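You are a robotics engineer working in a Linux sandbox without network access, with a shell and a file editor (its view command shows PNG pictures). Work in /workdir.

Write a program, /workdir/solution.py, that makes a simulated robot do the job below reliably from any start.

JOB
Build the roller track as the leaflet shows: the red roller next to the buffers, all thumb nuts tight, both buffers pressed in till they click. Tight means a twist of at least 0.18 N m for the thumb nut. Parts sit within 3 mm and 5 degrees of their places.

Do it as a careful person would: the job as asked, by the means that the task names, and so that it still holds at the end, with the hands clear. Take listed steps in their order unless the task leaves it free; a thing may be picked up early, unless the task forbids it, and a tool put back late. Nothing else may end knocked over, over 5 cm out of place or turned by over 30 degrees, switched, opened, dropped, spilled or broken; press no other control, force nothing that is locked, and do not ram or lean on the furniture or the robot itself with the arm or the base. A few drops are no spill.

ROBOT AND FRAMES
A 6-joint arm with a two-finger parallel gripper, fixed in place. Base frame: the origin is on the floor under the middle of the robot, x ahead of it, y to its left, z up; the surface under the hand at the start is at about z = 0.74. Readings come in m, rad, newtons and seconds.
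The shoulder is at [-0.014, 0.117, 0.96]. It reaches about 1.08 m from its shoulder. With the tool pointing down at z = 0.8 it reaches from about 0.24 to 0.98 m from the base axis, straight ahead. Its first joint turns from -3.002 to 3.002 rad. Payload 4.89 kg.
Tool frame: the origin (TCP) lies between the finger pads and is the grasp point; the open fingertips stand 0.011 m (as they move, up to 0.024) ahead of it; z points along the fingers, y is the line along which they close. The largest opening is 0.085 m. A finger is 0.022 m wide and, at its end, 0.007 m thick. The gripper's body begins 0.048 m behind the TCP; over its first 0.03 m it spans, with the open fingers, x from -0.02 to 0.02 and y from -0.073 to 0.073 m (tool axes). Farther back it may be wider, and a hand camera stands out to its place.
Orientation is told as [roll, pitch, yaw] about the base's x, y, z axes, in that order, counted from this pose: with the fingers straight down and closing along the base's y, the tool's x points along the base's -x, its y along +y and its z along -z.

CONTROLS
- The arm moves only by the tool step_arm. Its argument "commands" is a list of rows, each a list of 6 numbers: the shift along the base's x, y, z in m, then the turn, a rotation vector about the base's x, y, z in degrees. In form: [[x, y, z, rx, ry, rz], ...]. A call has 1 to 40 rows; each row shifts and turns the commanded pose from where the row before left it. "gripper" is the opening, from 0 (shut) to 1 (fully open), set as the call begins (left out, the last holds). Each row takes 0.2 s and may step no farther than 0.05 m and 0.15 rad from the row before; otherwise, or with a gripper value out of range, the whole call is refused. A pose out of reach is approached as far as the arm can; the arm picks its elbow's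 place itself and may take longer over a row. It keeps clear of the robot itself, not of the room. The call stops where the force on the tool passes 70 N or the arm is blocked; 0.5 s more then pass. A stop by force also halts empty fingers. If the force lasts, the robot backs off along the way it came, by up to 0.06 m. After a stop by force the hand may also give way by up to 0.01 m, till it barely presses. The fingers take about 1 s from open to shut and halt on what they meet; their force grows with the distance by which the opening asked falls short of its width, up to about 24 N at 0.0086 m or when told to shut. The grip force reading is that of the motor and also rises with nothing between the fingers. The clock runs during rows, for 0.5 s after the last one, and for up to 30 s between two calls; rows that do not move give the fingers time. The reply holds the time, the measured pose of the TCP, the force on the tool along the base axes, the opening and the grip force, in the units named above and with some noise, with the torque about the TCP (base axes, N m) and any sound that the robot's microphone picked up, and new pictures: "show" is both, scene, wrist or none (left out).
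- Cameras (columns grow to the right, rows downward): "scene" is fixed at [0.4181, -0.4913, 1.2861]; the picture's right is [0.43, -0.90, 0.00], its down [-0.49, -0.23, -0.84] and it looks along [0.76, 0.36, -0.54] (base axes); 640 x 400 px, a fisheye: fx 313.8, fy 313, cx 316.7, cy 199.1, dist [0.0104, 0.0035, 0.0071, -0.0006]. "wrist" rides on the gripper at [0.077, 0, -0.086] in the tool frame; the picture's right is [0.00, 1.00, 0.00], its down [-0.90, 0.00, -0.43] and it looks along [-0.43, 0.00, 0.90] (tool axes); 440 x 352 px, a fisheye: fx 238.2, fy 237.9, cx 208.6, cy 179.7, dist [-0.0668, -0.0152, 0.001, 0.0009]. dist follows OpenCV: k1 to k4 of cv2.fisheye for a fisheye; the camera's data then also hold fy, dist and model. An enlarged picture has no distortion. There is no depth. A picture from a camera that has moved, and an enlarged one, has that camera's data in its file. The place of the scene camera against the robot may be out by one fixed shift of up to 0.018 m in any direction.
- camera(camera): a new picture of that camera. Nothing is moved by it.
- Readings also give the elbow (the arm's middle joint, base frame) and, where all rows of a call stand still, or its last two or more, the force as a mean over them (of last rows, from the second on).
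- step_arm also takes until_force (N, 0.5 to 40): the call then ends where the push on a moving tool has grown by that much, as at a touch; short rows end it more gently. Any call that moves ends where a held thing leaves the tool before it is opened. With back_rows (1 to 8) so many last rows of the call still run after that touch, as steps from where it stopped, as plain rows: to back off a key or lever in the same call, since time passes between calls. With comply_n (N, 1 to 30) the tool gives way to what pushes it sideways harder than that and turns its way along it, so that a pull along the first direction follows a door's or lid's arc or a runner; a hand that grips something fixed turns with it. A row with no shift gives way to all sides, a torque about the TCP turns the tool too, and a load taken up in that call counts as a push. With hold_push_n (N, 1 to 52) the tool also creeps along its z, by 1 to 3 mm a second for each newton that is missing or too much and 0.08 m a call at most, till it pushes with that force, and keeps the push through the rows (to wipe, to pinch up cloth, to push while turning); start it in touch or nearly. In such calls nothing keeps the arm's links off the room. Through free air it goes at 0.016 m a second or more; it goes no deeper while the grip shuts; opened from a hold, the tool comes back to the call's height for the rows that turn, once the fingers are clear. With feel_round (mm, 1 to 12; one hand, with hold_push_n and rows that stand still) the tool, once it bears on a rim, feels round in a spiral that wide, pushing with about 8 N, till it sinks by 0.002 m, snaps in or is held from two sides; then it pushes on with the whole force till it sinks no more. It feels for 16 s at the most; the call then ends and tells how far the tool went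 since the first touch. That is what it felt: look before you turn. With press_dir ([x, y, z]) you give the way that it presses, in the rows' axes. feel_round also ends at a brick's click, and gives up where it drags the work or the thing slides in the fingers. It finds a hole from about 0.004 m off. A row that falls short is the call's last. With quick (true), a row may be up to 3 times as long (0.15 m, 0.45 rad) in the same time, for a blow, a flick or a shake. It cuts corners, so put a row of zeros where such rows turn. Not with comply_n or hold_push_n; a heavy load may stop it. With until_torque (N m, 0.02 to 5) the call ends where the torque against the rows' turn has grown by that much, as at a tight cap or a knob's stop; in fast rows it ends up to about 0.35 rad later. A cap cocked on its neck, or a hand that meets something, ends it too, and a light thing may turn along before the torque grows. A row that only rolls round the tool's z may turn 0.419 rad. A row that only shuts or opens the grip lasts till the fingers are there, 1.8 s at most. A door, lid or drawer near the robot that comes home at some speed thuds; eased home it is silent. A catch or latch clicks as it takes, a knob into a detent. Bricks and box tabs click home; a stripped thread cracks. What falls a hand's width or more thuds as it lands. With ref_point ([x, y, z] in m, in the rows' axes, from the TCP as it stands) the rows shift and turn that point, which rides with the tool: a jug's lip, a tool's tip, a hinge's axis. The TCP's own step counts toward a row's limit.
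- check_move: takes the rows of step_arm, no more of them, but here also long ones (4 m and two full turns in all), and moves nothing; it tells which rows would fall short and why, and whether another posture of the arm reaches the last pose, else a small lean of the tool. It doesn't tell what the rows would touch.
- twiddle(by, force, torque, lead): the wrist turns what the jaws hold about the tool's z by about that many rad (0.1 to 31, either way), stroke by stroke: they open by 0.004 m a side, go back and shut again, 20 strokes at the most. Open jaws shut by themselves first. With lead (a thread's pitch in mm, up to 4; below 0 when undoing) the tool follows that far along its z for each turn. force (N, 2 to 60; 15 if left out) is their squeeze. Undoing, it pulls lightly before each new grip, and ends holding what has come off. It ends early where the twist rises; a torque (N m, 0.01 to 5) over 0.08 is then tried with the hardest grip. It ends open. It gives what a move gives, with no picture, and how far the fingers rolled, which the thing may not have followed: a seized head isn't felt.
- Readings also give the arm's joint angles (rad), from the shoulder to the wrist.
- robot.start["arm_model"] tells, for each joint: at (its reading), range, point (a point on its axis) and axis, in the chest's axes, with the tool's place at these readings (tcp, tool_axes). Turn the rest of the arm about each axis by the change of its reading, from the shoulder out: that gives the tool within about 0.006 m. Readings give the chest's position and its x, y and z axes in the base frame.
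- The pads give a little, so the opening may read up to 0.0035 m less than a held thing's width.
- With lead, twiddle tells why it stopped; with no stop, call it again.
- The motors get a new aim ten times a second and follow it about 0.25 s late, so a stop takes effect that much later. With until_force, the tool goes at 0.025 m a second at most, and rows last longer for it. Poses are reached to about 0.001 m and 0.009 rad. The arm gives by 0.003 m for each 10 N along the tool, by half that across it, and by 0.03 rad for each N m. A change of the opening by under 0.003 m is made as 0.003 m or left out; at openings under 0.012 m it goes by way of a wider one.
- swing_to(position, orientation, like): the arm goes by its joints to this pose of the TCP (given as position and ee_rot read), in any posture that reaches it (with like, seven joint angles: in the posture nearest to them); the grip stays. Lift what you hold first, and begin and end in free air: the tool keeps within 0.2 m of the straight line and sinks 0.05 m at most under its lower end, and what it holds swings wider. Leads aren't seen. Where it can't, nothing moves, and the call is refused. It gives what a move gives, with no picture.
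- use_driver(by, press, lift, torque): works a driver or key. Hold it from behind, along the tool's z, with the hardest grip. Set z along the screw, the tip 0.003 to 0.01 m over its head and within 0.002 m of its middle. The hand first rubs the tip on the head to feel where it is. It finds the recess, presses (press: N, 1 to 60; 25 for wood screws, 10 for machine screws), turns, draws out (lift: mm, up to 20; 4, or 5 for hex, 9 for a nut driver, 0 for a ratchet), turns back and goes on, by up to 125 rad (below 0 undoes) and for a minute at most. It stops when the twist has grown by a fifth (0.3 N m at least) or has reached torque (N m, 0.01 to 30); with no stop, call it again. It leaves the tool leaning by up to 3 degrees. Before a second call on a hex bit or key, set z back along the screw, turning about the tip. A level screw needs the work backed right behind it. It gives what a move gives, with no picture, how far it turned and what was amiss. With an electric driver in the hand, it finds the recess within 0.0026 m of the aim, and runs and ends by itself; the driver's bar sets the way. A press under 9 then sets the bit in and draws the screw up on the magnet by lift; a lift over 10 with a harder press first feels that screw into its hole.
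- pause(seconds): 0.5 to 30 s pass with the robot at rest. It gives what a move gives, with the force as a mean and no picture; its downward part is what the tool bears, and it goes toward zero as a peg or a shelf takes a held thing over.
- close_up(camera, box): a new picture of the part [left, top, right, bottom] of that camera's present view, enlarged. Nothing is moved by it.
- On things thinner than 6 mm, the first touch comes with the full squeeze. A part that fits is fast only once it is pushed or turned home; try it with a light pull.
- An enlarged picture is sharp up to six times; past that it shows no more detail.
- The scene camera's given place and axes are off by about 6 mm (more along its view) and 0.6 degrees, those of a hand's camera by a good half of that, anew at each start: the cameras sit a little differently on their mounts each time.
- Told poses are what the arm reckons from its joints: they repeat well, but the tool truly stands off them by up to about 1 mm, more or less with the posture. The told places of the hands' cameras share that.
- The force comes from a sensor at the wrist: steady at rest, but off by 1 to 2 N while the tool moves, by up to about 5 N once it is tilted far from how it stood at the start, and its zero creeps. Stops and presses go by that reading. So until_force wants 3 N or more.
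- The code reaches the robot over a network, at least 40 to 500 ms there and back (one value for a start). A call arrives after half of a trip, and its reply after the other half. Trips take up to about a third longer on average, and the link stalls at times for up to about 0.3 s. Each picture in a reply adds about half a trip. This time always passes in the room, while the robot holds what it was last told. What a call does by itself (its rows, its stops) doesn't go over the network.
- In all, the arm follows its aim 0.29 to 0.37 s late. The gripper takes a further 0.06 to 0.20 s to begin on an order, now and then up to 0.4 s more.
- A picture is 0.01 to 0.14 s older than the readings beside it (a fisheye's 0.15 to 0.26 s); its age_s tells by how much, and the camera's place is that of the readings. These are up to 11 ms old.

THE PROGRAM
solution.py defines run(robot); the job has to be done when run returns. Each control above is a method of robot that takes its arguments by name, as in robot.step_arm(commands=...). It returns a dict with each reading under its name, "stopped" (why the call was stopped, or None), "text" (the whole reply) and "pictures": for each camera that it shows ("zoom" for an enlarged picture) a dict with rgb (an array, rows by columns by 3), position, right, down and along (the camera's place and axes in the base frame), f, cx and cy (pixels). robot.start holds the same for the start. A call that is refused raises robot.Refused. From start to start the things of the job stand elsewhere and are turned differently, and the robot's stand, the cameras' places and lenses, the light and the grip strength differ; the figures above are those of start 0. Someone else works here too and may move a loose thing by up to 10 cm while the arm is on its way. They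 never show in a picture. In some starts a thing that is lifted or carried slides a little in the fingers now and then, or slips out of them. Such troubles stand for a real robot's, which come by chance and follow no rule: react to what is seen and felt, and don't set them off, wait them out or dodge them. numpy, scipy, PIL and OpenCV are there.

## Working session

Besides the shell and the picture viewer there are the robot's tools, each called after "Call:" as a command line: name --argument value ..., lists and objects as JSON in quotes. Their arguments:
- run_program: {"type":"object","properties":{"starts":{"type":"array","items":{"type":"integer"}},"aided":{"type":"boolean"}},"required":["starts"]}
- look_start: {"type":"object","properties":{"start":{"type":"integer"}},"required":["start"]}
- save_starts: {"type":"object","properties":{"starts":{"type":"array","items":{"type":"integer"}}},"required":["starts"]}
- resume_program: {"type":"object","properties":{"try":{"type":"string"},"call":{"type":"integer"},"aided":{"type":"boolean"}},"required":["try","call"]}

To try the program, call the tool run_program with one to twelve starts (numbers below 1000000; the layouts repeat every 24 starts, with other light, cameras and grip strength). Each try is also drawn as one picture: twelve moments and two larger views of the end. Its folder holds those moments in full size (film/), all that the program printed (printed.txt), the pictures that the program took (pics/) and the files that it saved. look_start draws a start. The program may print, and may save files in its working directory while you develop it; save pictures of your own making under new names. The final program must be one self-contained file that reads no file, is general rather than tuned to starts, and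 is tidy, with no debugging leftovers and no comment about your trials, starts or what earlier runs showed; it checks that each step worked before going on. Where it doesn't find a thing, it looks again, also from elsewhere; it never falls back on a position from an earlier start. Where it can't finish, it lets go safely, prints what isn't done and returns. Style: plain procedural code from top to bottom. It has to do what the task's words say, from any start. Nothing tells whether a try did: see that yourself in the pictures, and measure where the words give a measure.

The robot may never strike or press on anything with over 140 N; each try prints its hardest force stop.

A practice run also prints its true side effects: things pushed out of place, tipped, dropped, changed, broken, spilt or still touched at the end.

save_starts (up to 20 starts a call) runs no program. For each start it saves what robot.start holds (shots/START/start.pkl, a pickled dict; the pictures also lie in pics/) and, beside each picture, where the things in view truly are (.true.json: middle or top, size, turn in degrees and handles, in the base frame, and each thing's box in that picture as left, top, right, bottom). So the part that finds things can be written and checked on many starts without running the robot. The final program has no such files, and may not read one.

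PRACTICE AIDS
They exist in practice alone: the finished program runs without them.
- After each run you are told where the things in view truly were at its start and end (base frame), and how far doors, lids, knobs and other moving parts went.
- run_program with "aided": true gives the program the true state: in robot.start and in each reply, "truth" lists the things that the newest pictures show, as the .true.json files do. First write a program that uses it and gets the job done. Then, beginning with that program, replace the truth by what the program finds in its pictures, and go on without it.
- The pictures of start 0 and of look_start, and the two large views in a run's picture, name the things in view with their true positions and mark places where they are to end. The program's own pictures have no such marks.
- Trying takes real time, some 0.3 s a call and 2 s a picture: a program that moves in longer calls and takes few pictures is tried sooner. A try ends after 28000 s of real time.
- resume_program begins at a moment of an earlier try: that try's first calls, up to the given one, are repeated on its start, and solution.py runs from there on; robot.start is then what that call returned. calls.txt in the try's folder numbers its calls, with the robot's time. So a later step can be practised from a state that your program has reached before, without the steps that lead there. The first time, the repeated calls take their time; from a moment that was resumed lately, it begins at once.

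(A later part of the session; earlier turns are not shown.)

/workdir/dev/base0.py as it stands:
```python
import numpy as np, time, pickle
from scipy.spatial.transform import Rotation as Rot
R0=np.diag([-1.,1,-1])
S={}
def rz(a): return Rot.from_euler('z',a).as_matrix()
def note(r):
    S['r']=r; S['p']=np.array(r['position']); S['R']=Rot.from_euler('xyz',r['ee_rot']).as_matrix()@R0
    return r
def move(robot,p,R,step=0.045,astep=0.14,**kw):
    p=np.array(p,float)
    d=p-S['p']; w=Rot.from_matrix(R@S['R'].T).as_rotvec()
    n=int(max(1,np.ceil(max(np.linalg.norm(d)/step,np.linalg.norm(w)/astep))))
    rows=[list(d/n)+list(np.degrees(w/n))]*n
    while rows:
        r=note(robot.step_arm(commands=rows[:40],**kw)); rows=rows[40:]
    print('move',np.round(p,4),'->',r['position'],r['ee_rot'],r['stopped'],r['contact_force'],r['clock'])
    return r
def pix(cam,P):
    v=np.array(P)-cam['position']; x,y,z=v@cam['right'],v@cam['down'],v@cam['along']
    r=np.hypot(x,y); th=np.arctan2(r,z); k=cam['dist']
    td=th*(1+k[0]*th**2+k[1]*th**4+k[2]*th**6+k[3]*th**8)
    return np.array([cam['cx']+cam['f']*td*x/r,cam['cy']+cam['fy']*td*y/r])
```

View /workdir/m.png

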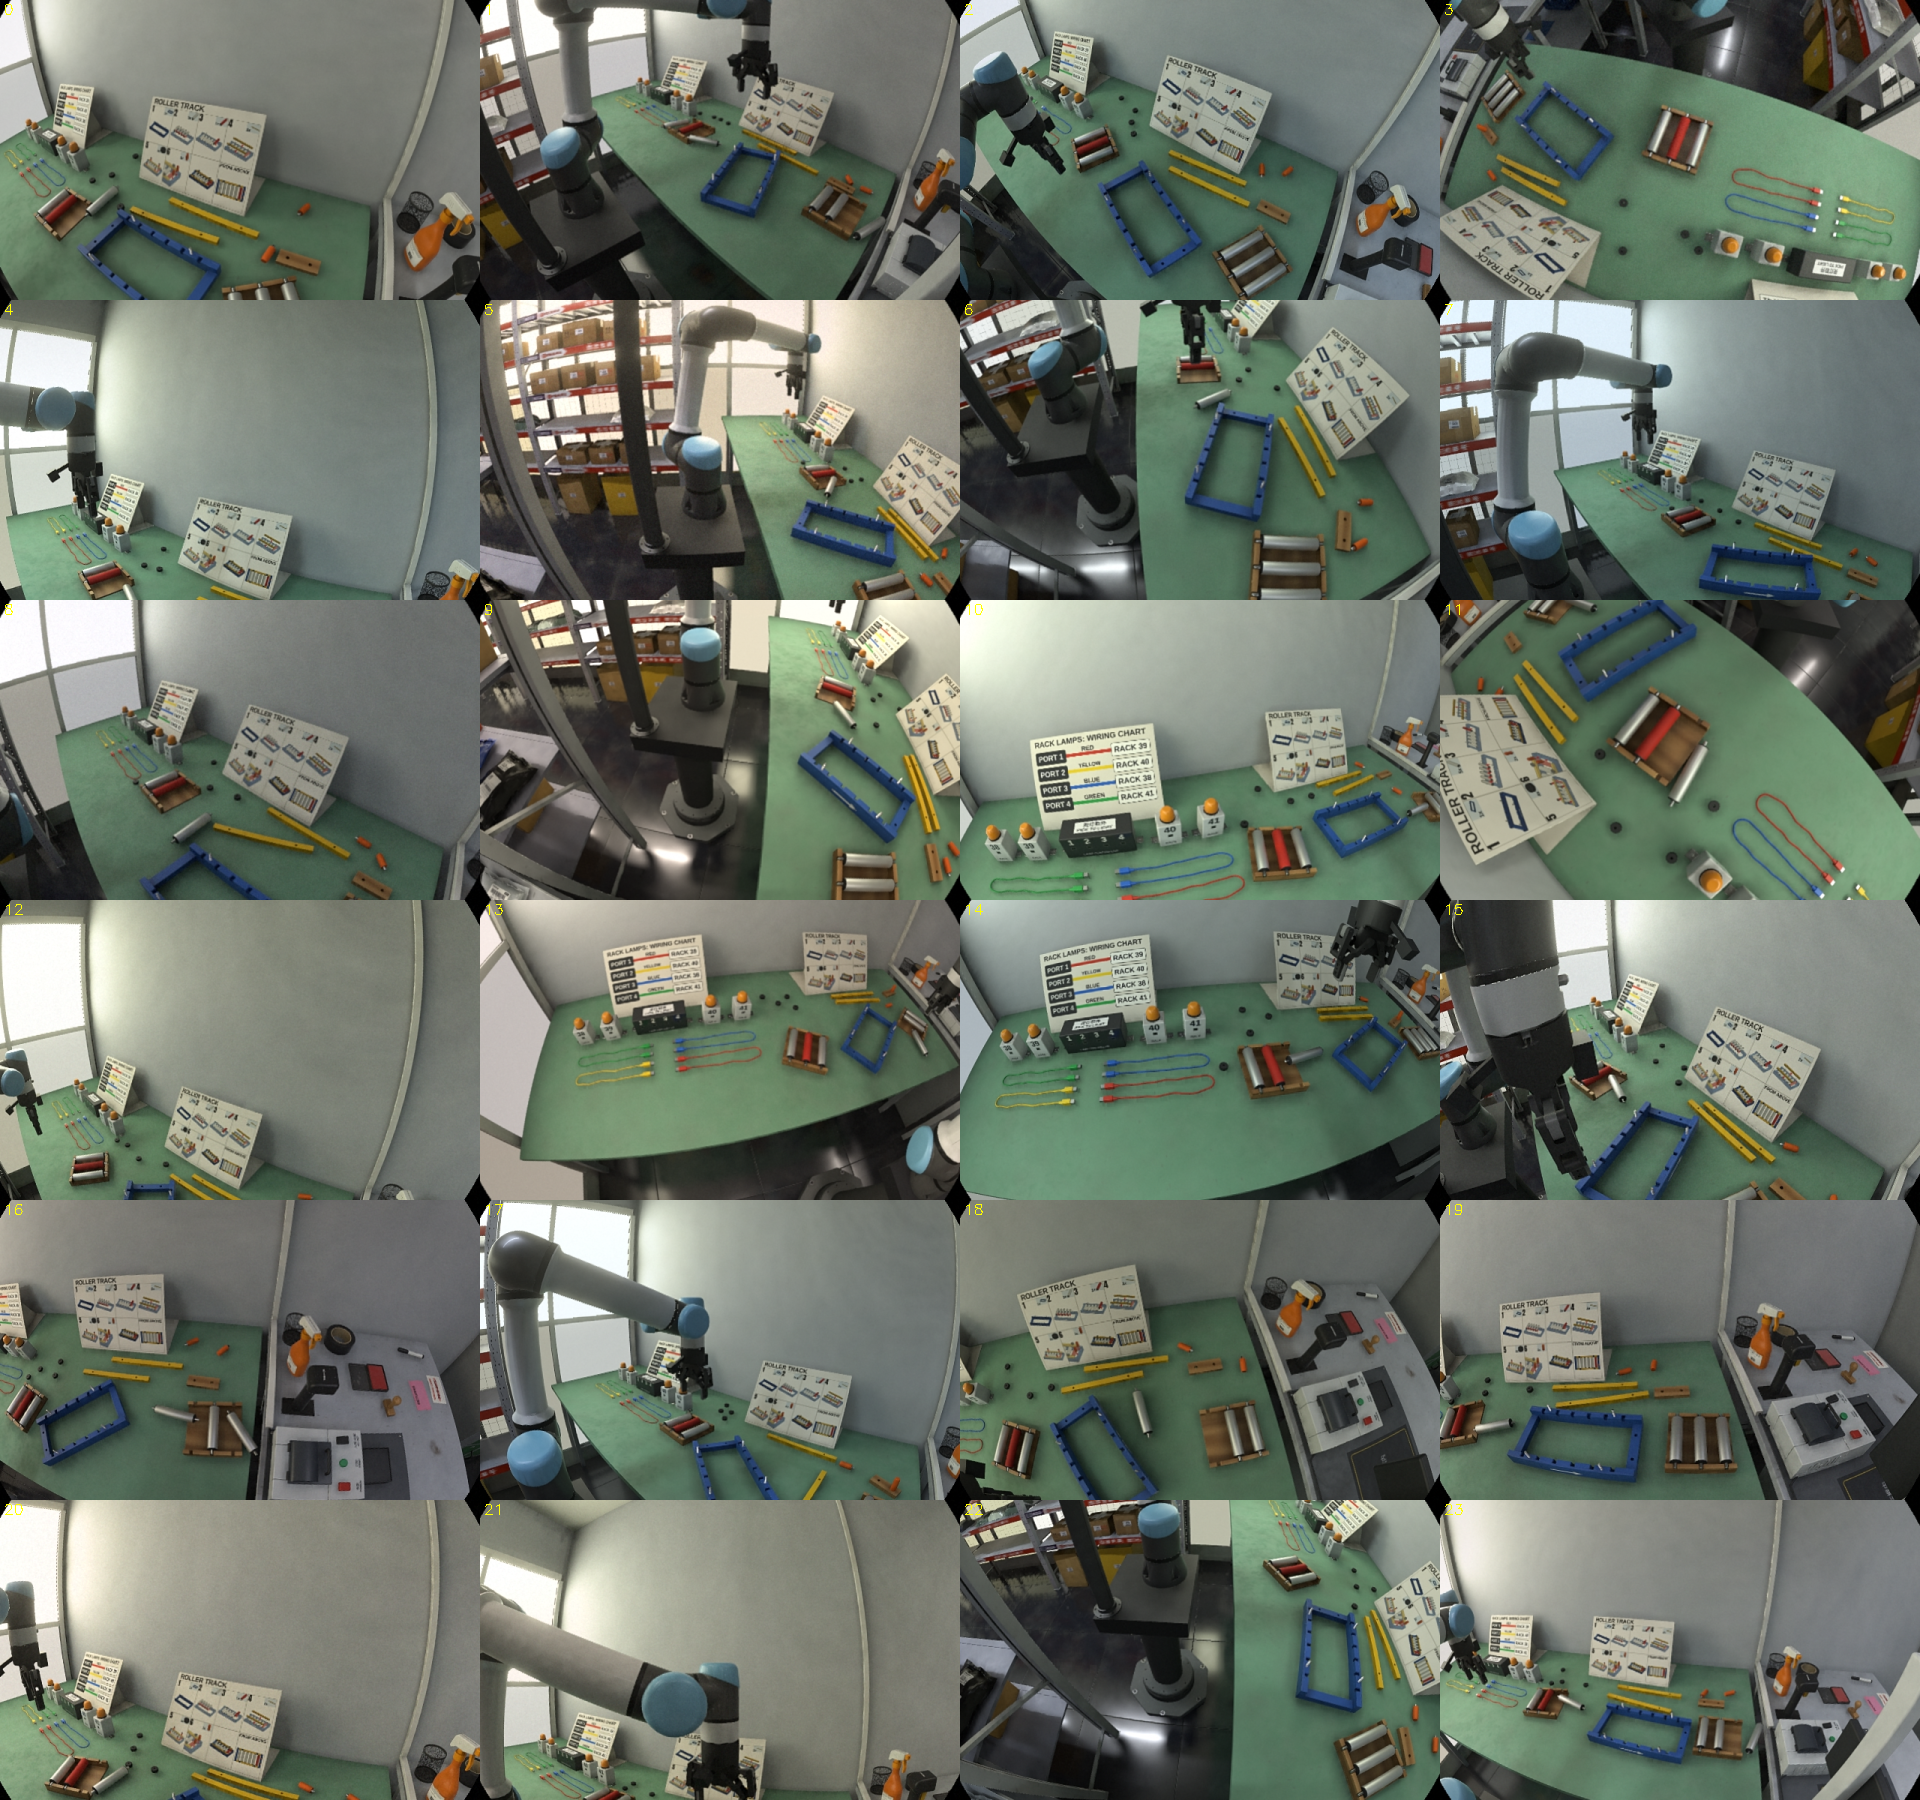

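View /workdir/m2.png

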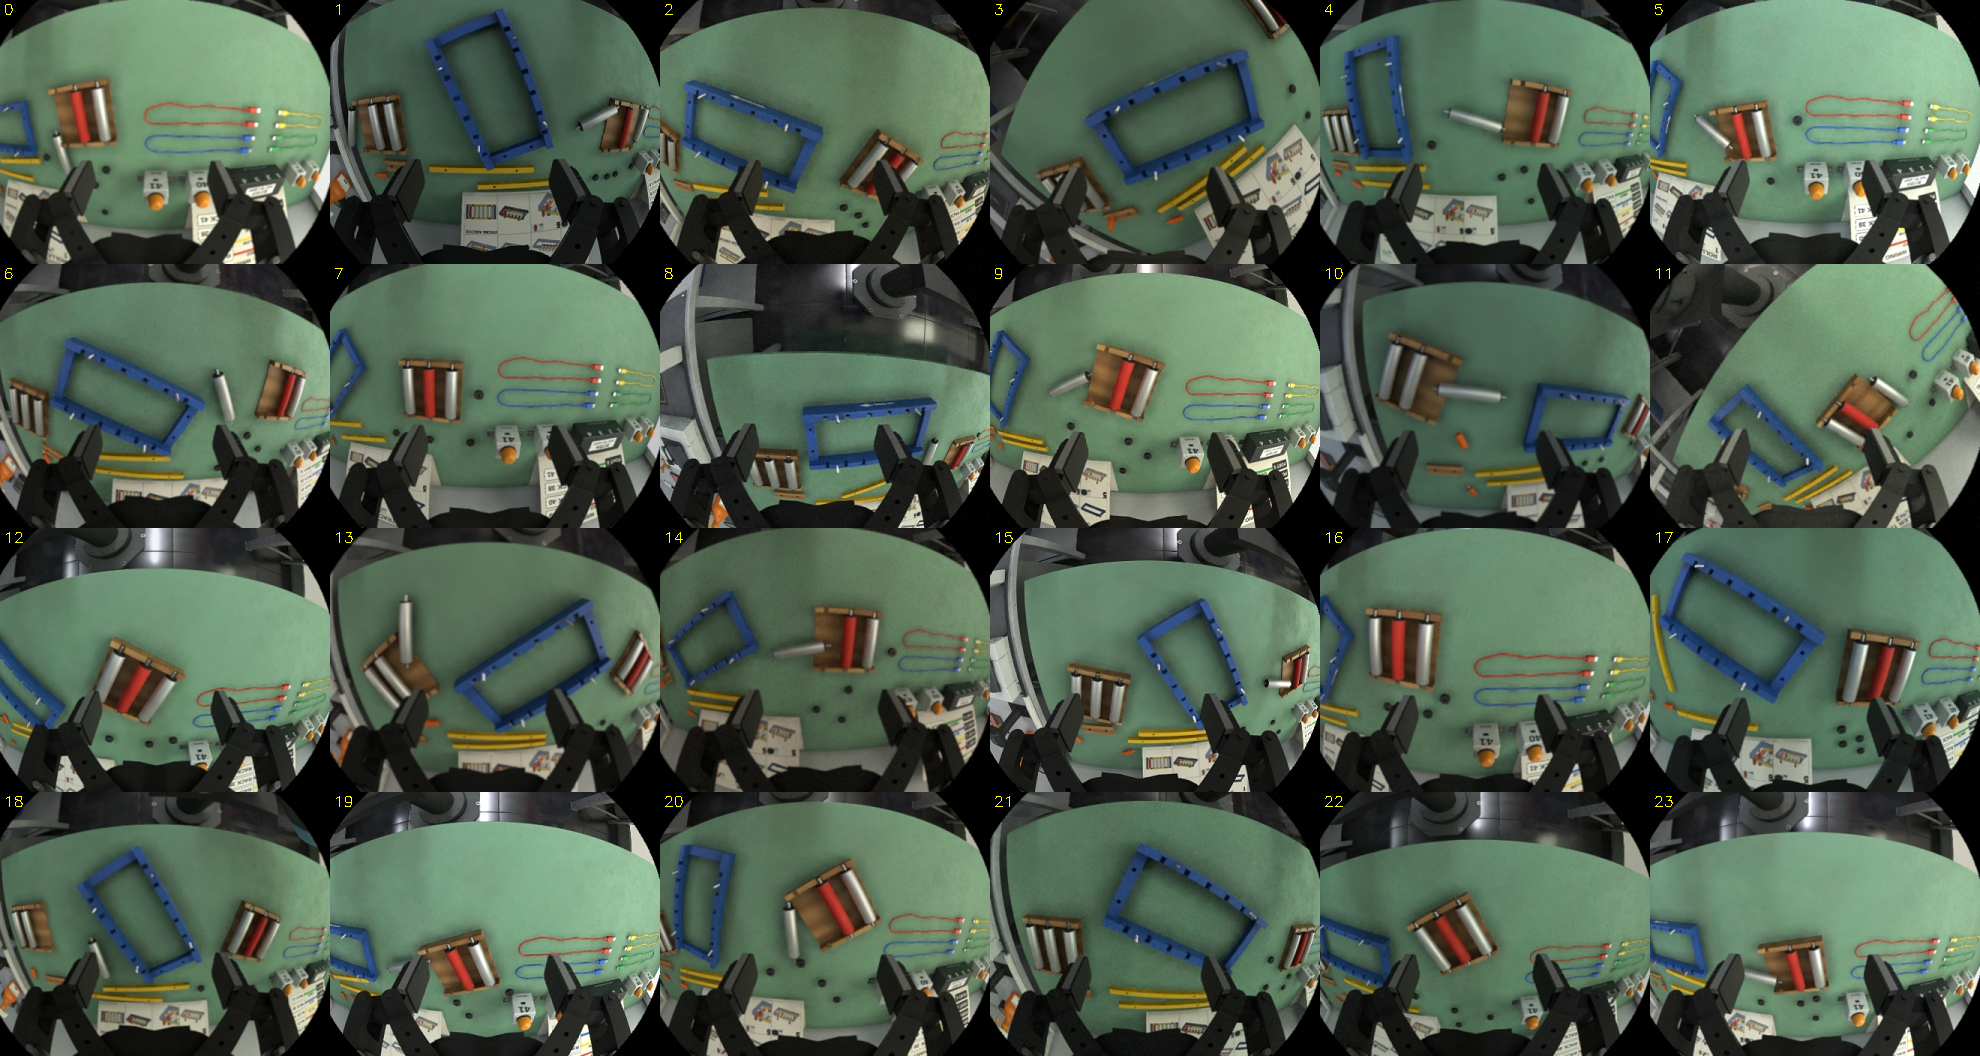

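```bash
cd /workdir; cat >> dev/base0.py <<'E'
LOG=[]
def camof(r):
    return None
def wcam():
    c0=S['c0']; 
    return dict(c0,position=S['p']+S['R']@S['cp'],right=S['R']@S['cr'][:,0],down=S['R']@S['cr'][:,1],along=S['R']@S['cr'][:,2])
def init(robot):
    note(robot.start); c=robot.start['pictures']['wrist']; S['c0']=c
    S['cp']=S['R'].T@(c['position']-S['p']); S['cr']=S['R'].T@np.array([c['right'],c['down'],c['along']]).T
def zoom(robot,P,half,tag=''):
    u=pix(wcam(),P); box=[u[0]-half,u[1]-half,u[0]+half,u[1]+half]
    box=[int(max(0,box[0])),int(max(0,box[1])),int(min(440,box[2])),int(min(352,box[3]))]
    z=robot.close_up(camera='wrist',box=box)
    LOG.append((tag,z['pictures']['zoom'],S['p'].copy(),S['R'].copy()))
    return z
def tool(yaw,tilt=0):
    return rz(np.radians(yaw))@Rot.from_euler('y',-tilt,degrees=True).as_matrix()@R0
def over(robot,P,yaw,h,back=0.04,tilt=0):
    R=tool(yaw,tilt); c=np.array(P)+rz(np.radians(yaw))@np.array([-back,0,h])
    return move(robot,c-R@S['cp'],R)
E
cat dev/base0.py > solution.py; cat >> solution.py <<'E'
def run(robot):
    init(robot)
    c=np.array([0.567,-0.148,0.]); Rf=rz(np.radians(88))
    F=lambda x,y,z: c+Rf@np.array([x,y,0])+[0,0,z]
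    move(robot,[0.55,0,1.0],R0)
    for yaw in (0,88,-92):
        over(robot,F(0,0,0.78),yaw,0.30,0.03); zoom(robot,F(0,0,0.78),140,'whole%d'%yaw)
    for yaw,P in ((0,F(0.11,-0.08,0.78)),(88,F(0.11,-0.08,0.78)),(88,F(0.11,0.08,0.78)),(0,F(0.11,0.08,0.78)),(0,F(-0.11,0.08,0.78)),(0,F(-0.11,-0.08,0.78)),(-92,F(-0.11,-0.08,0.78))):
        over(robot,P,yaw,0.17,0.08); zoom(robot,P,85,'corner%d'%yaw); zoom(robot,P,42,'corner%d'%yaw)
    move(robot,[0.6,0,0.95],R0)
    for tag,P in (('nut',[0.683,0.062,0.75]),('roller',[0.665,0.14,0.755]),('rollerend',[0.59,0.14,0.755]),('red',[0.541,0.234,0.766]),('rail',[0.70,-0.03,0.75]),('buf',[0.748,-0.411,0.75])):
        for back in (0.0,0.10):
            over(robot,P,0,0.17,back); zoom(robot,P,110 if tag in('roller','red') else 50,tag)
    pickle.dump(LOG,open('geo0.pkl','wb'))
    move(robot,[0.55,-0.15,0.95],R0)
    for i in range(3):
        r=note(robot.step_arm(commands=[[0]*6])); print('still',r['position'],r['ee_rot'])
    for d in (0.0003,0.0003,0.0003,0.0003,0.0003,0.0003,-0.0005,-0.0005,-0.0005,-0.0005,-0.0005,-0.0005):
        r=note(robot.step_arm(commands=[[d,d,0,0,0,d*300]])); print(d,r['position'],r['ee_rot'])
E
```

```text
(no output)
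```

Call:
run_program --starts '[0]'

```text
start 0: the program ran to its end; ended at 102 s after 69 calls; force stops 0; side effects: none; picture: runs/006_start0/film.png
truly, at the start (base frame, m): track frame middle [0.567, -0.148, 0.775], turned 88.0 degrees; steel roller middle [0.538, 0.294, 0.766], turned -87.0 degrees; steel roller middle [0.665, 0.14, 0.755], turned -88.0 degrees; steel roller middle [0.548, -0.422, 0.766], turned -55.0 degrees; steel roller middle [0.582, -0.471, 0.766], turned -55.0 degrees; steel roller middle [0.616, -0.521, 0.766], turned -55.0 degrees; red roller middle [0.541, 0.234, 0.766], turned -87.0 degrees; guide rail middle [0.712, -0.127, 0.748], turned -84.0 degrees; guide rail middle [0.792, -0.214, 0.748], turned -91.0 degrees; thumb nut middle [0.683, 0.062, 0.748], turned -62.0 degrees; thumb nut middle [0.923, 0.233, 0.748], turned -17.0 degrees; thumb nut middle [0.782, 0.228, 0.748], turned 23.0 degrees; thumb nut middle [0.716, 0.277, 0.748], turned 157.0 degrees; rubber buffer middle [0.748, -0.411, 0.75], turned 172.0 degrees; rubber buffer middle [0.934, -0.456, 0.75], turned -22.0 degrees; red lead middle [0.548, 0.529, 0.743]
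truly, at the end (base frame, m): track frame middle [0.567, -0.148, 0.775], turned 88.0 degrees; steel roller middle [0.538, 0.294, 0.766], turned -87.0 degrees; steel roller middle [0.665, 0.14, 0.755], turned -88.0 degrees; steel roller middle [0.548, -0.422, 0.766], turned -55.0 degrees; steel roller middle [0.582, -0.471, 0.766], turned -55.0 degrees; steel roller middle [0.616, -0.521, 0.766], turned -55.0 degrees; red roller middle [0.541, 0.234, 0.766], turned -87.0 degrees; guide rail middle [0.712, -0.127, 0.748], turned -84.0 degrees; guide rail middle [0.792, -0.214, 0.748], turned -91.0 degrees; thumb nut middle [0.683, 0.062, 0.748], turned -62.0 degrees; thumb nut middle [0.923, 0.233, 0.748], turned -17.0 degrees; thumb nut middle [0.782, 0.228, 0.748], turned 23.0 degrees; thumb nut middle [0.716, 0.277, 0.748], turned 157.0 degrees; rubber buffer middle [0.748, -0.411, 0.75], turned 172.0 degrees; rubber buffer middle [0.934, -0.456, 0.75], turned -22.0 degrees; roller cradle middle [0.582, -0.471, 0.755], turned -55.0 degrees
] 34.3
move [ 0.6392 -0.2609  0.8638] -> [0.6399, -0.2608, 0.8634] [0.004, 0.004, 0.002] None [0.3, 0.8, 0.1] 37.7
move [ 0.643  -0.2568  0.8638] -> [0.6434, -0.2576, 0.8633] [-0.005, -0.002, -1.615] None [0.7, -0.1, 0.3] 42.6
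move [0.6  0.   0.95] -> [0.5996, 0.0015, 0.9502] [-0.002, -0.003, 0.004] None [0.3, 0.0, 0.0] 47.4
move [0.7591 0.0618 0.8338] -> [0.7591, 0.061, 0.8336] [-0.001, 0.002, 0.003] None [0.5, -0.4, 0.1] 49.5
move [0.6591 0.0618 0.8338] -> [0.6598, 0.0625, 0.8338] [0.0, -0.005, -0.005] None [0.8, 0.1, -0.1] 51.9
move [0.7411 0.1398 0.8388] -> [0.7406, 0.1402, 0.8386] [0.005, 0.005, 0.002] None [0.5, 0.0, -0.1] 54.4
move [0.6411 0.1398 0.8388] -> [0.6416, 0.1395, 0.8393] [0.0, -0.003, 0.002] None [0.8, 0.3, 0.4] 56.9
move [0.6661 0.1398 0.8388] -> [0.6657, 0.1391, 0.838] [0.0, 0.004, -0.003] None [-0.4, 0.8, 0.5] 58.9
move [0.5661 0.1398 0.8388] -> [0.5665, 0.1403, 0.8398] [0.0, -0.002, 0.002] None [1.0, 0.6, 0.1] 61.3
move [0.6171 0.2338 0.8498] -> [0.6167, 0.2342, 0.8495] [-0.004, 0.003, 0.002] None [0.2, 0.1, 0.1] 63.7
move [0.5171 0.2338 0.8498] -> [0.5172, 0.2334, 0.8495] [0.002, -0.005, -0.005] None [1.1, 0.0, 0.0] 66.1
move [ 0.7761 -0.0302  0.8338] -> [0.7762, -0.0307, 0.8343] [0.004, 0.0, -0.005] None [0.0, 0.1, -0.5] 69.7
move [ 0.6761 -0.0302  0.8338] -> [0.6763, -0.0299, 0.8338] [-0.001, 0.002, 0.004] None [0.2, 0.1, 0.1] 72.1
move [ 0.8241 -0.4112  0.8338] -> [0.824, -0.4107, 0.8336] [0.0, 0.0, 0.004] None [0.6, 0.4, -0.1] 76.0
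move [ 0.7241 -0.4112  0.8338] -> [0.7245, -0.4113, 0.8342] [-0.002, -0.003, -0.002] None [0.4, 0.8, 0.1] 78.4
move [ 0.55 -0.15  0.95] -> [0.5498, -0.1491, 0.95] [-0.003, -0.003, -0.004] None [0.6, 0.1, 0.3] 81.8
still [0.5502, -0.1494, 0.9499] [0.0, -0.002, -0.004]
still [0.5502, -0.1495, 0.95] [0.0, -0.002, -0.004]
still [0.5502, -0.1494, 0.95] [0.0, -0.002, -0.004]
0.0003 [0.5502, -0.1494, 0.95] [0.0, -0.002, -0.004]
0.0003 [0.5511, -0.149, 0.9503] [0.0, 0.0, -0.003]
0.0003 [0.5511, -0.149, 0.9503] [0.0, -0.002, 0.005]
0.0003 [0.5511, -0.149, 0.9503] [0.0, -0.002, 0.005]
0.0003 [0.552, -0.1484, 0.95] [0.0, 0.0, 0.005]
0.0003 [0.5515, -0.1476, 0.9502] [0.0, -0.002, 0.005]
-0.0005 [0.5515, -0.1476, 0.9501] [0.0, -0.002, 0.005]
-0.0005 [0.5511, -0.1489, 0.9501] [0.0, -0.002, 0.005]
-0.0005 [0.5501, -0.1492, 0.9502] [0.0, -0.002, 0.005]
-0.0005 [0.5501, -0.1492, 0.9502] [0.0, -0.001, -0.003]
-0.0005 [0.5492, -0.1496, 0.9503] [0.0, -0.001, -0.003]
-0.0005 [0.5489, -0.1509, 0.9501] [0.0, -0.001, -0.003]
```

```bash
cd /workdir; ls runs/006_start0; cat > dev/show.py <<'E'
import sys,pickle,cv2,numpy as np
L=pickle.load(open(sys.argv[1],'rb')); cols=int(sys.argv[2]); size=int(sys.argv[3]); idx=[int(a) for a in sys.argv[4:]] or range(len(L))
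ims=[]
for i in idx:
    im=np.ascontiguousarray(L[i][1]['rgb'][:,:,::-1]); s=size/max(im.shape[:2]); im=cv2.resize(im,None,fx=s,fy=s,interpolation=cv2.INTER_CUBIC if s>1 else cv2.INTER_AREA)
    cv2.putText(im,f'{i} {L[i][0]}',(3,14),0,0.5,(0,255,255),1); ims.append(im)
H=max(i.shape[0] for i in ims); W=max(i.shape[1] for i in ims)
rows=(len(ims)+cols-1)//cols; M=np.zeros((rows*H,cols*W,3),np.uint8)
for k,i in enumerate(ims): M[k//cols*H:k//cols*H+i.shape[0],k%cols*W:k%cols*W+i.shape[1]]=i
cv2.imwrite('m.png',M)
E
python3 dev/show.py runs/006_start0/geo0.pkl 4 440 0 1 4 6 8 10 12 14 17 18 21 22 23 26 27 28
```

```text
calls.txt
film
film.png
geo0.pkl
pics
printed.txt
solution.py
```

View /workdir/m.png

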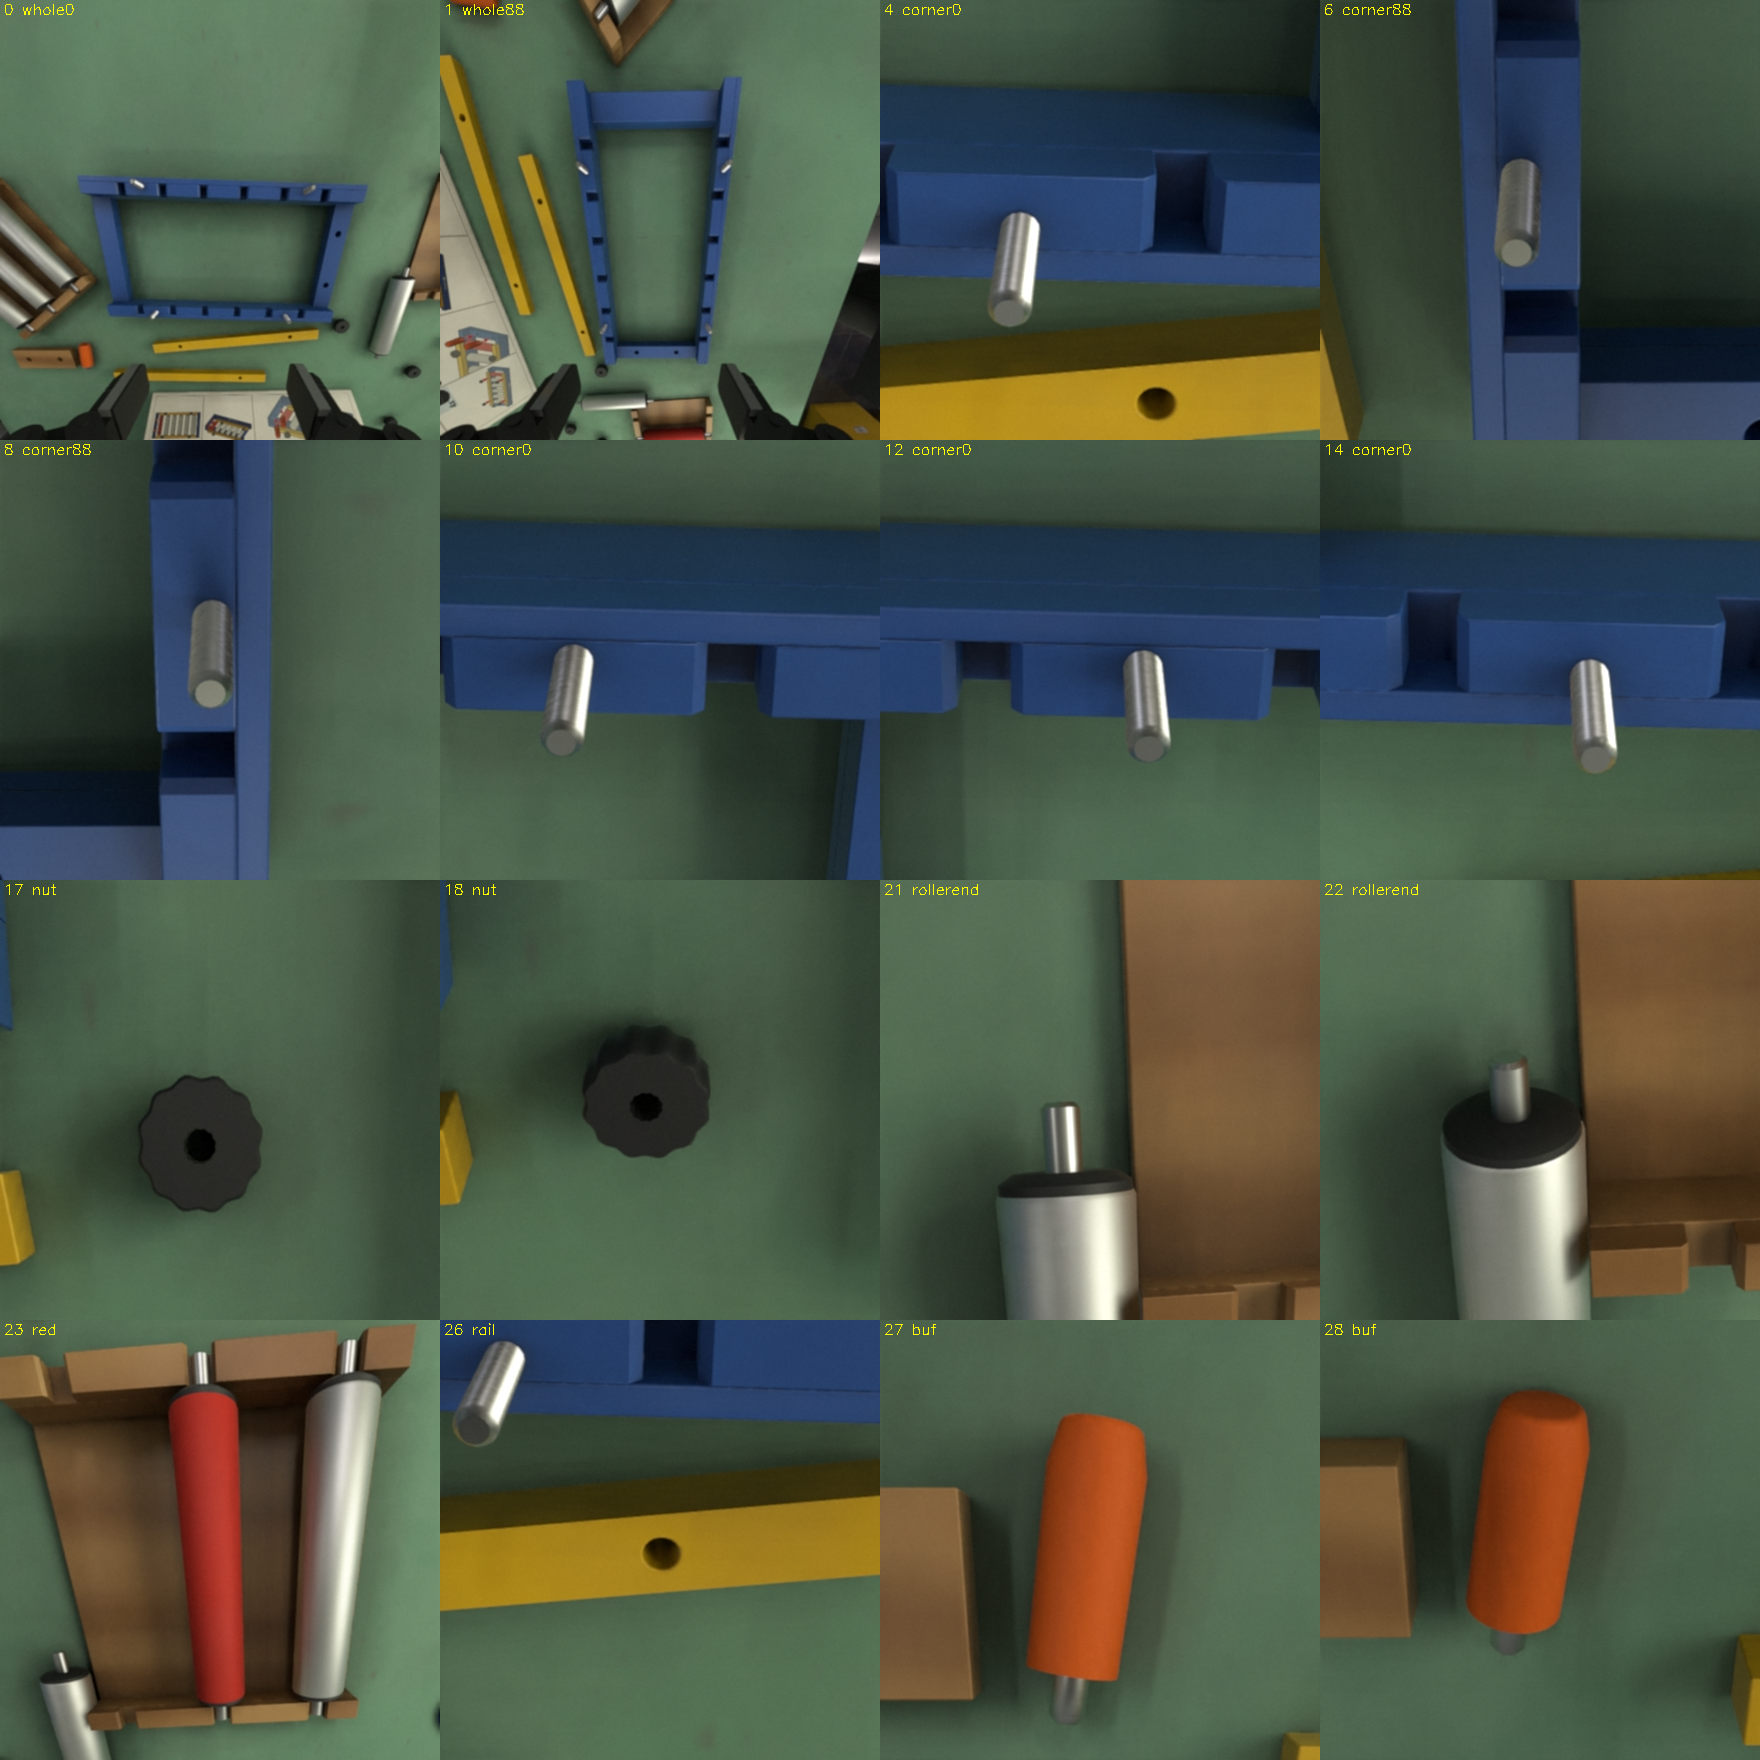

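```bash
cd /workdir; cat > dev/ortho0.py <<'E'
import pickle,cv2,numpy as np,sys
from scipy.spatial.transform import Rotation as Rot
L=pickle.load(open('runs/006_start0/geo0.pkl','rb'))
def proj(c,P):
    v=P-c['position']; z=v@c['along']; return np.stack([c['cx']+c['f']*(v@c['right'])/z,c['cy']+c['f']*(v@c['down'])/z],-1)
Rf=Rot.from_euler('z',88,degrees=True).as_matrix(); c0=np.array([0.567,-0.148,0.74])
def ortho(c,x0,x1,y0,y1,z,res=0.00015):
    X,Y=np.meshgrid(np.arange(x0,x1,res),np.arange(y1,y0,-res)); P=np.stack([X,Y,0*X+z],-1)@Rf.T+c0
    u=proj(c,P).astype(np.float32); im=cv2.remap(c['rgb'][:,:,::-1].copy(),u[...,0],u[...,1],cv2.INTER_CUBIC)
    im=np.clip(im*1.5,0,255).astype(np.uint8)
    for x in np.arange(np.ceil(x0*100),x1*100): cv2.line(im,(int((x/100-x0)/res),0),(int((x/100-x0)/res),12),(0,255,255)); cv2.putText(im,'%d'%(x*10),(int((x/100-x0)/res),24),0,0.4,(0,255,255))
    for y in np.arange(np.ceil(y0*100),y1*100): cv2.line(im,(0,int((y1-y/100)/res)),(12,int((y1-y/100)/res)),(0,255,255)); cv2.putText(im,'%d'%(y*10),(12,int((y1-y/100)/res)),0,0.4,(0,255,255))
    return im
cv2.imwrite('m.png',np.vstack([np.hstack([ortho(L[i][1],0.06,0.19,-0.105,-0.02,0.04) for i in (3,5)]),np.hstack([ortho(L[i][1],0.06,0.19,0.02,0.105,0.04) for i in (7,9)])]))
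E
python3 dev/ortho0.py
```

```text
(no output)
```

View /workdir/m.png

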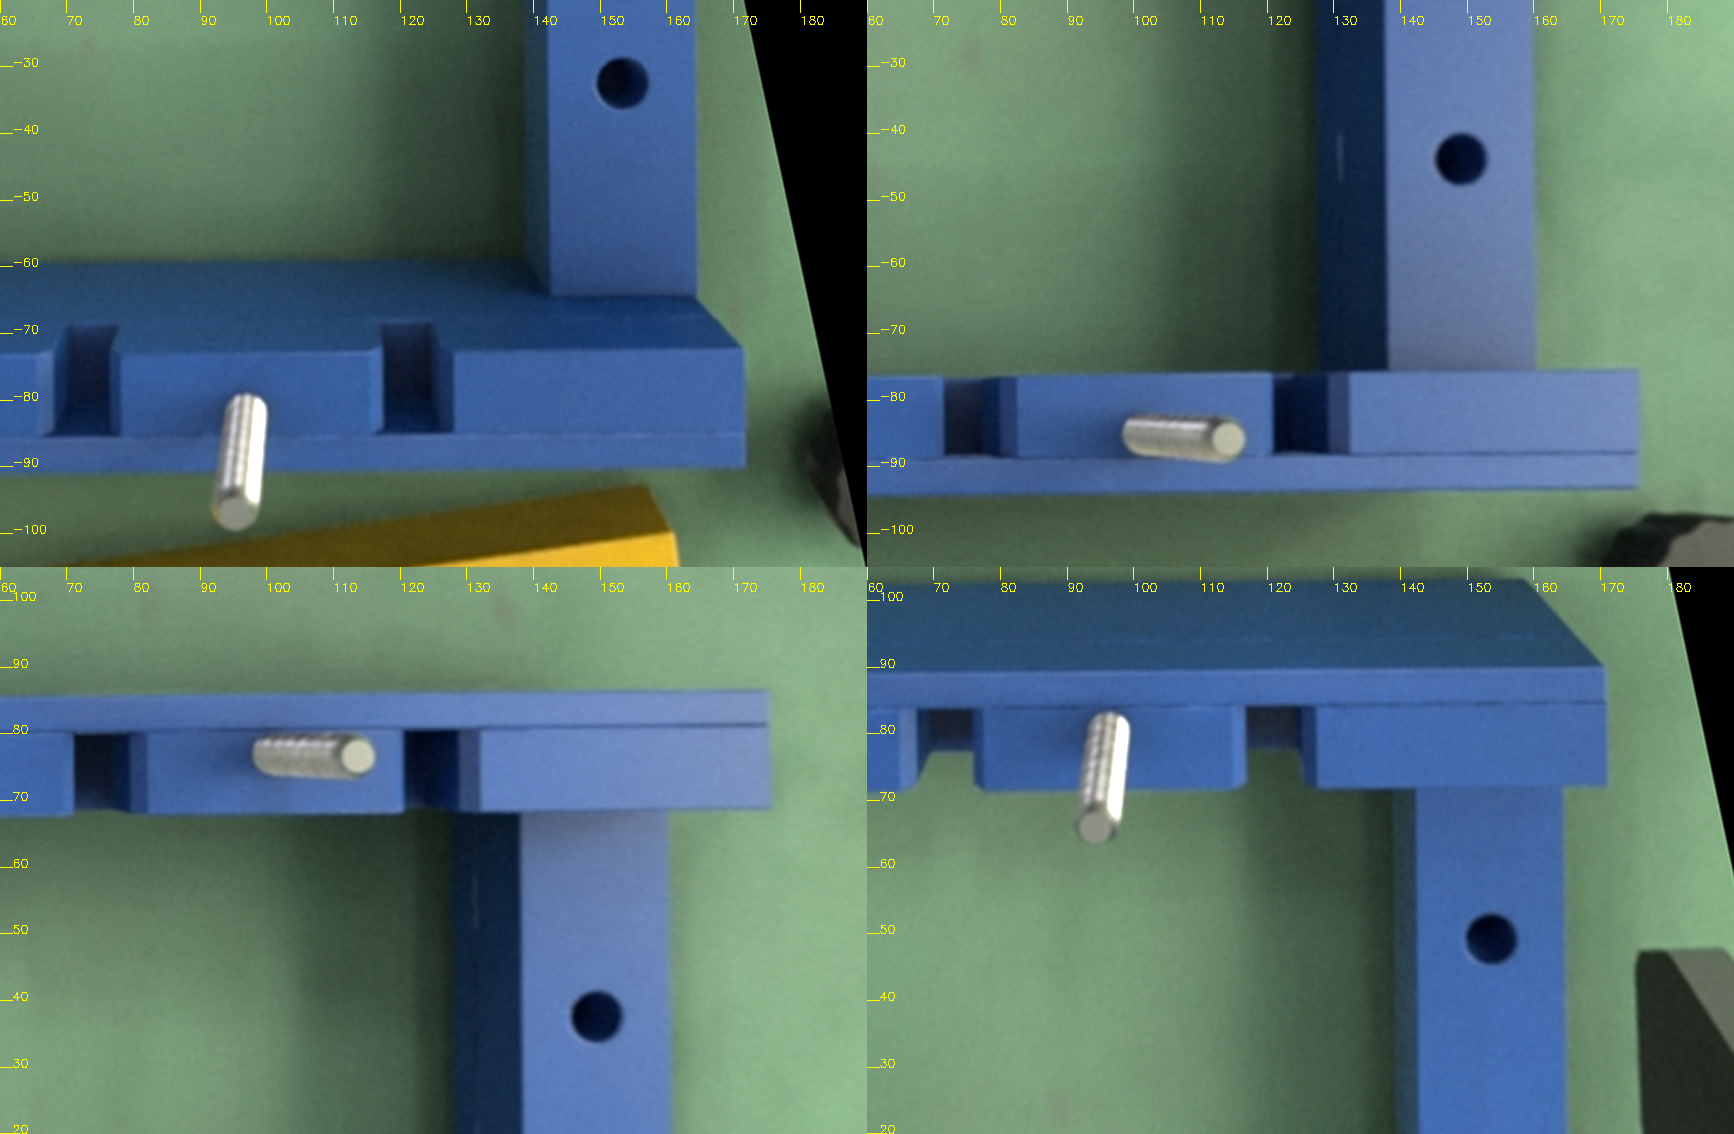

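```bash
cd /workdir; cat > dev/geo1.py <<'E'
import pickle,cv2,numpy as np,sys
from scipy.spatial.transform import Rotation as Rot
from scipy.optimize import least_squares
L=pickle.load(open('runs/006_start0/geo0.pkl','rb'))
def mk(c):
    R=np.array([c['right'],c['down'],c['along']]).T; u,_,vt=np.linalg.svd(R)
    return dict(p=c['position'],R=u@vt,f=c['f'],cx=c['cx'],cy=c['cy'],rgb=c['rgb'].astype(np.float32))
def corr(c,m): return dict(c,p=c['p']+c['R']@m[:3],R=c['R']@Rot.from_rotvec(m[3:6]).as_matrix())
def proj(c,P):
    v=(P-c['p'])@c['R']; return np.stack([c['cx']+c['f']*v[...,0]/v[...,2],c['cy']+c['f']*v[...,1]/v[...,2]],-1)
def boxes(d):
    Lh,Yo,Yi,H,Xi,Xo,He=d
    return [np.array(b) for b in ([[-Lh,Yi,0],[Lh,Yo,H]],[[-Lh,-Yo,0],[Lh,-Yi,H]],[[Xi,-Yi,0],[Xo,Yi,He]],[[-Xo,-Yi,0],[-Xi,Yi,He]])]
E=[(a,a|1<<k) for a in range(8) for k in range(3) if not a>>k&1]
def corners(b): return np.array([[b[i&1,0],b[i>>1&1,1],b[i>>2&1,2]] for i in range(8)])
d0=np.array([.175,.09,.072,.04,.15,.175,.025])
NS=[[max(3,int(np.linalg.norm(corners(b)[i]-corners(b)[j])/0.002)) for i,j in E] for b in boxes(d0)]
def samples(d):
    P=[];T=[]
    for b,ns in zip(boxes(d),NS):
        c=corners(b)
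        for (i,j),n in zip(E,ns):
            t=(np.arange(n)+.5)/n; P.append(c[i]+t[:,None]*(c[j]-c[i])); T.append(np.tile((c[j]-c[i])/np.linalg.norm(c[j]-c[i]),(n,1)))
    return np.vstack(P),np.vstack(T)
def place(x,P): return P@Rot.from_euler('z',x[9]).as_matrix().T+x[6:9]
def sample(img,uv): return cv2.remap(img,uv[...,0].astype(np.float32),uv[...,1].astype(np.float32),cv2.INTER_LINEAR,borderMode=cv2.BORDER_REPLICATE)
def match(c,x,rng):
    c=corr(c,x); P,T=samples(x[10:17]); u=proj(c,place(x,P)); t=proj(c,place(x,P+1e-4*T))-u; t/=np.linalg.norm(t,axis=1)[:,None]; n=np.stack([-t[:,1],t[:,0]],1)
    m=np.zeros((440,440),np.uint8)
    for b in boxes(x[10:17]):
        cv2.fillConvexPoly(m,cv2.convexHull((proj(c,place(x,corners(b)))*16).astype(np.int32)),1,shift=4)
    ok=(u>8).all(1)&(u<431).all(1)
    a=sample(m.astype(np.float32),(u+2*n)[None])[0]; b=sample(m.astype(np.float32),(u-2*n)[None])[0]
    ok&=abs(a-b)>0.9; n=n*np.sign(b-a)[:,None]; idx=np.nonzero(ok)[0]; u=u[idx]; n=n[idx]
    r=rng*c['f']/np.linalg.norm(c['p']-x[6:9]-[0,0,0.03]); r=max(r,3); s=np.arange(-r-3,r+3,0.5)
    pr=sample(c['rgb'],u[:,None]+s[None,:,None]*n[:,None])
    bl=np.clip(((pr[...,2]-pr[...,1])/(pr[...,2]+pr[...,1]+10)-0.0)/0.08,0,1); gr=np.clip(-((pr[...,2]-pr[...,1])/(pr[...,2]+pr[...,1]+10))/0.05,0,1)*(pr[...,1]>pr[...,0]*1.15)
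    g=np.linalg.norm(pr[:,7:-5]-pr[:,5:-7],axis=2)*bl[:,:-12]*gr[:,12:]
    k=np.clip(g.argmax(1),1,g.shape[1]-2); i=np.arange(len(k)); g=np.linalg.norm(pr[:,7:-5]-pr[:,5:-7],axis=2)*(g>0)
    off=0.5*(g[i,k-1]-g[i,k+1])/np.minimum(g[i,k-1]-2*g[i,k]+g[i,k+1],-1e-6)
    good=(g[i,k]>5)&(abs(off)<1)
    return idx[good],(u+(s[k+6]+0.5*off)[:,None]*n)[good],n[good]
cams=[mk(l[1]) for l in L[:17]]
x=np.r_[np.zeros(6),0.567,-0.148,0.74,np.radians(88),d0]
for it,rng in enumerate([.008,.005,.003,.002,.001,.001]):
    M=[match(c,x,rng) for c in cams]
    def res(x,split=False):
        P=place(x,samples(x[10:17])[0]); r=[((proj(corr(c,x),P[i])-e)*n).sum(1)*np.linalg.norm(P[i]-c['p'],axis=1)/c['f']*1000 for c,(i,e,n) in zip(cams,M)]
        if split: return r
        return np.r_[np.concatenate(r),(x[8]-0.74)*1e5,(x[10:]-d0)*(1e4 if it<2 else 10)]
    x=least_squares(res,x,loss='cauchy',f_scale=rng*200,x_scale=0.001).x
    print(np.round(x[:3]*1e3,2),np.round(np.degrees(x[3:6]),3),np.round(x[6:9],4),np.degrees(x[9]).round(2),np.round(x[10:]*1e3,2))
print([(len(r),np.median(abs(r)).round(2),np.median(r).round(2)) for r in res(x,1)])
np.save('dev/x0.npy',x)
E
python3 dev/geo1.py
```

```text
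[   4.57   83.16 -178.58] [-0.26  -0.213  0.17 ] [ 0.5669 -0.1477  0.9363] 88.26 [175.02  90.03  72.24  40.   150.28 175.06  20.24]
[   4.35   77.51 -167.17] [-0.278 -0.149  0.157] [ 0.5669 -0.1476  0.9236] 88.29 [175.05  90.04  72.2   40.01 150.33 175.03  19.97]
[   4.55   75.37 -163.23] [-0.309 -0.191  0.174] [ 0.5669 -0.1476  0.9189] 88.26 [175.3   90.13  72.24  39.91 150.47 175.63  19.11]
[   4.76   75.67 -163.  ] [-0.255 -0.266  0.183] [ 0.567  -0.1478  0.919 ] 88.24 [175.27  90.08  72.19  39.87 150.46 175.41  19.27]
[   5.     77.89 -167.29] [-0.243 -0.362  0.214] [ 0.5671 -0.148   0.9241] 88.18 [175.25  90.03  72.13  39.75 150.38 174.31  20.98]
[   5.03   78.19 -167.84] [-0.239 -0.372  0.215] [ 0.5671 -0.148   0.9247] 88.18 [175.25  90.03  72.13  39.75 150.38 174.17  21.18]
[(954, np.float64(0.18), np.float64(0.0)), (980, np.float64(0.23), np.float64(-0.02)), (1116, np.float64(0.35), np.float64(-0.02)), (174, np.float64(0.06), np.float64(0.04)), (62, np.float64(0.03), np.float64(0.03)), (213, np.float64(0.06), np.float64(-0.03)), (66, np.float64(0.08), np.float64(-0.03)), (208, np.float64(0.12), np.float64(-0.02)), (67, np.float64(0.09), np.float64(0.07)), (239, np.float64(0.06), np.float64(-0.01)), (78, np.float64(0.06), np.float64(0.04)), (244, np.float64(0.11), np.float64(0.0)), (61, np.float64(0.06), np.float64(0.04)), (196, np.float64(0.07), np.float64(0.04)), (68, np.float64(0.04), np.float64(0.04)), (183, np.float64(0.28), np.float64(-0.15)), (41, np.float64(0.27), np.float64(-0.19))]
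```

```bash
cd /workdir; sed -i 's/def place(x,P): return .*/def place(x,P): return P@Rot.from_euler("z",x[9]).as_matrix().T+[x[6],x[7],0.74]/; s/d0=np.array(\[.175,.09,.072,.04,.15,.175,.025\])/d0=np.array([.175,.09,.072,.04,.149,.175,.02])/' dev/geo1.py
cat >> dev/geo1.py <<'E'
def ortho(c,x0,x1,y0,y1,z,res=0.00015):
    X,Y=np.meshgrid(np.arange(x0,x1,res),np.arange(y1,y0,-res)); P=place(x,np.stack([X,Y,0*X+z],-1))
    im=sample(c['rgb'][:,:,::-1].copy(),proj(corr(c,x),P))
    im=np.clip(im*1.5,0,255).astype(np.uint8)
    for xx in np.arange(np.ceil(x0*200),x1*200): cv2.line(im,(int((xx/200-x0)/res),0),(int((xx/200-x0)/res),999),(0,160,160)); cv2.putText(im,'%d'%(xx*5),(int((xx/200-x0)/res),24),0,0.35,(0,255,255))
    for y in np.arange(np.ceil(y0*200),y1*200): cv2.line(im,(0,int((y1-y/200)/res)),(999,int((y1-y/200)/res)),(0,160,160)); cv2.putText(im,'%d'%(y*5),(2,int((y1-y/200)/res)),0,0.35,(0,255,255))
    return im
cv2.imwrite('m.png',np.vstack([np.hstack([ortho(cams[i],0.09,0.18,-0.095,-0.035,z) for i,z in ((3,0.02),(5,0.02),(3,0.04))]),np.hstack([ortho(cams[i],0.09,0.18,0.035,0.095,z) for i,z in ((7,0.07),(9,0.07),(7,0.04))])]))
E
python3 dev/geo1.py | tail -3 | cut -c1-200
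```

```text
[ 4.23 -1.27 -0.58] [-0.208 -0.068  0.352] [ 0.5673 -0.1473  0.74  ] 88.19 [174.93  90.01  72.06  39.47 150.07 174.41  20.18]
[ 4.24 -1.27 -0.55] [-0.205 -0.069  0.35 ] [ 0.5673 -0.1473  0.74  ] 88.19 [174.95  90.02  72.05  39.43 150.07 174.5   20.01]
[(943, np.float64(0.33), np.float64(0.02)), (985, np.float64(0.34), np.float64(-0.02)), (1076, np.float64(0.32), np.float64(-0.02)), (190, np.float64(0.21), np.float64(-0.13)), (62, np.float64(0.19), 
```

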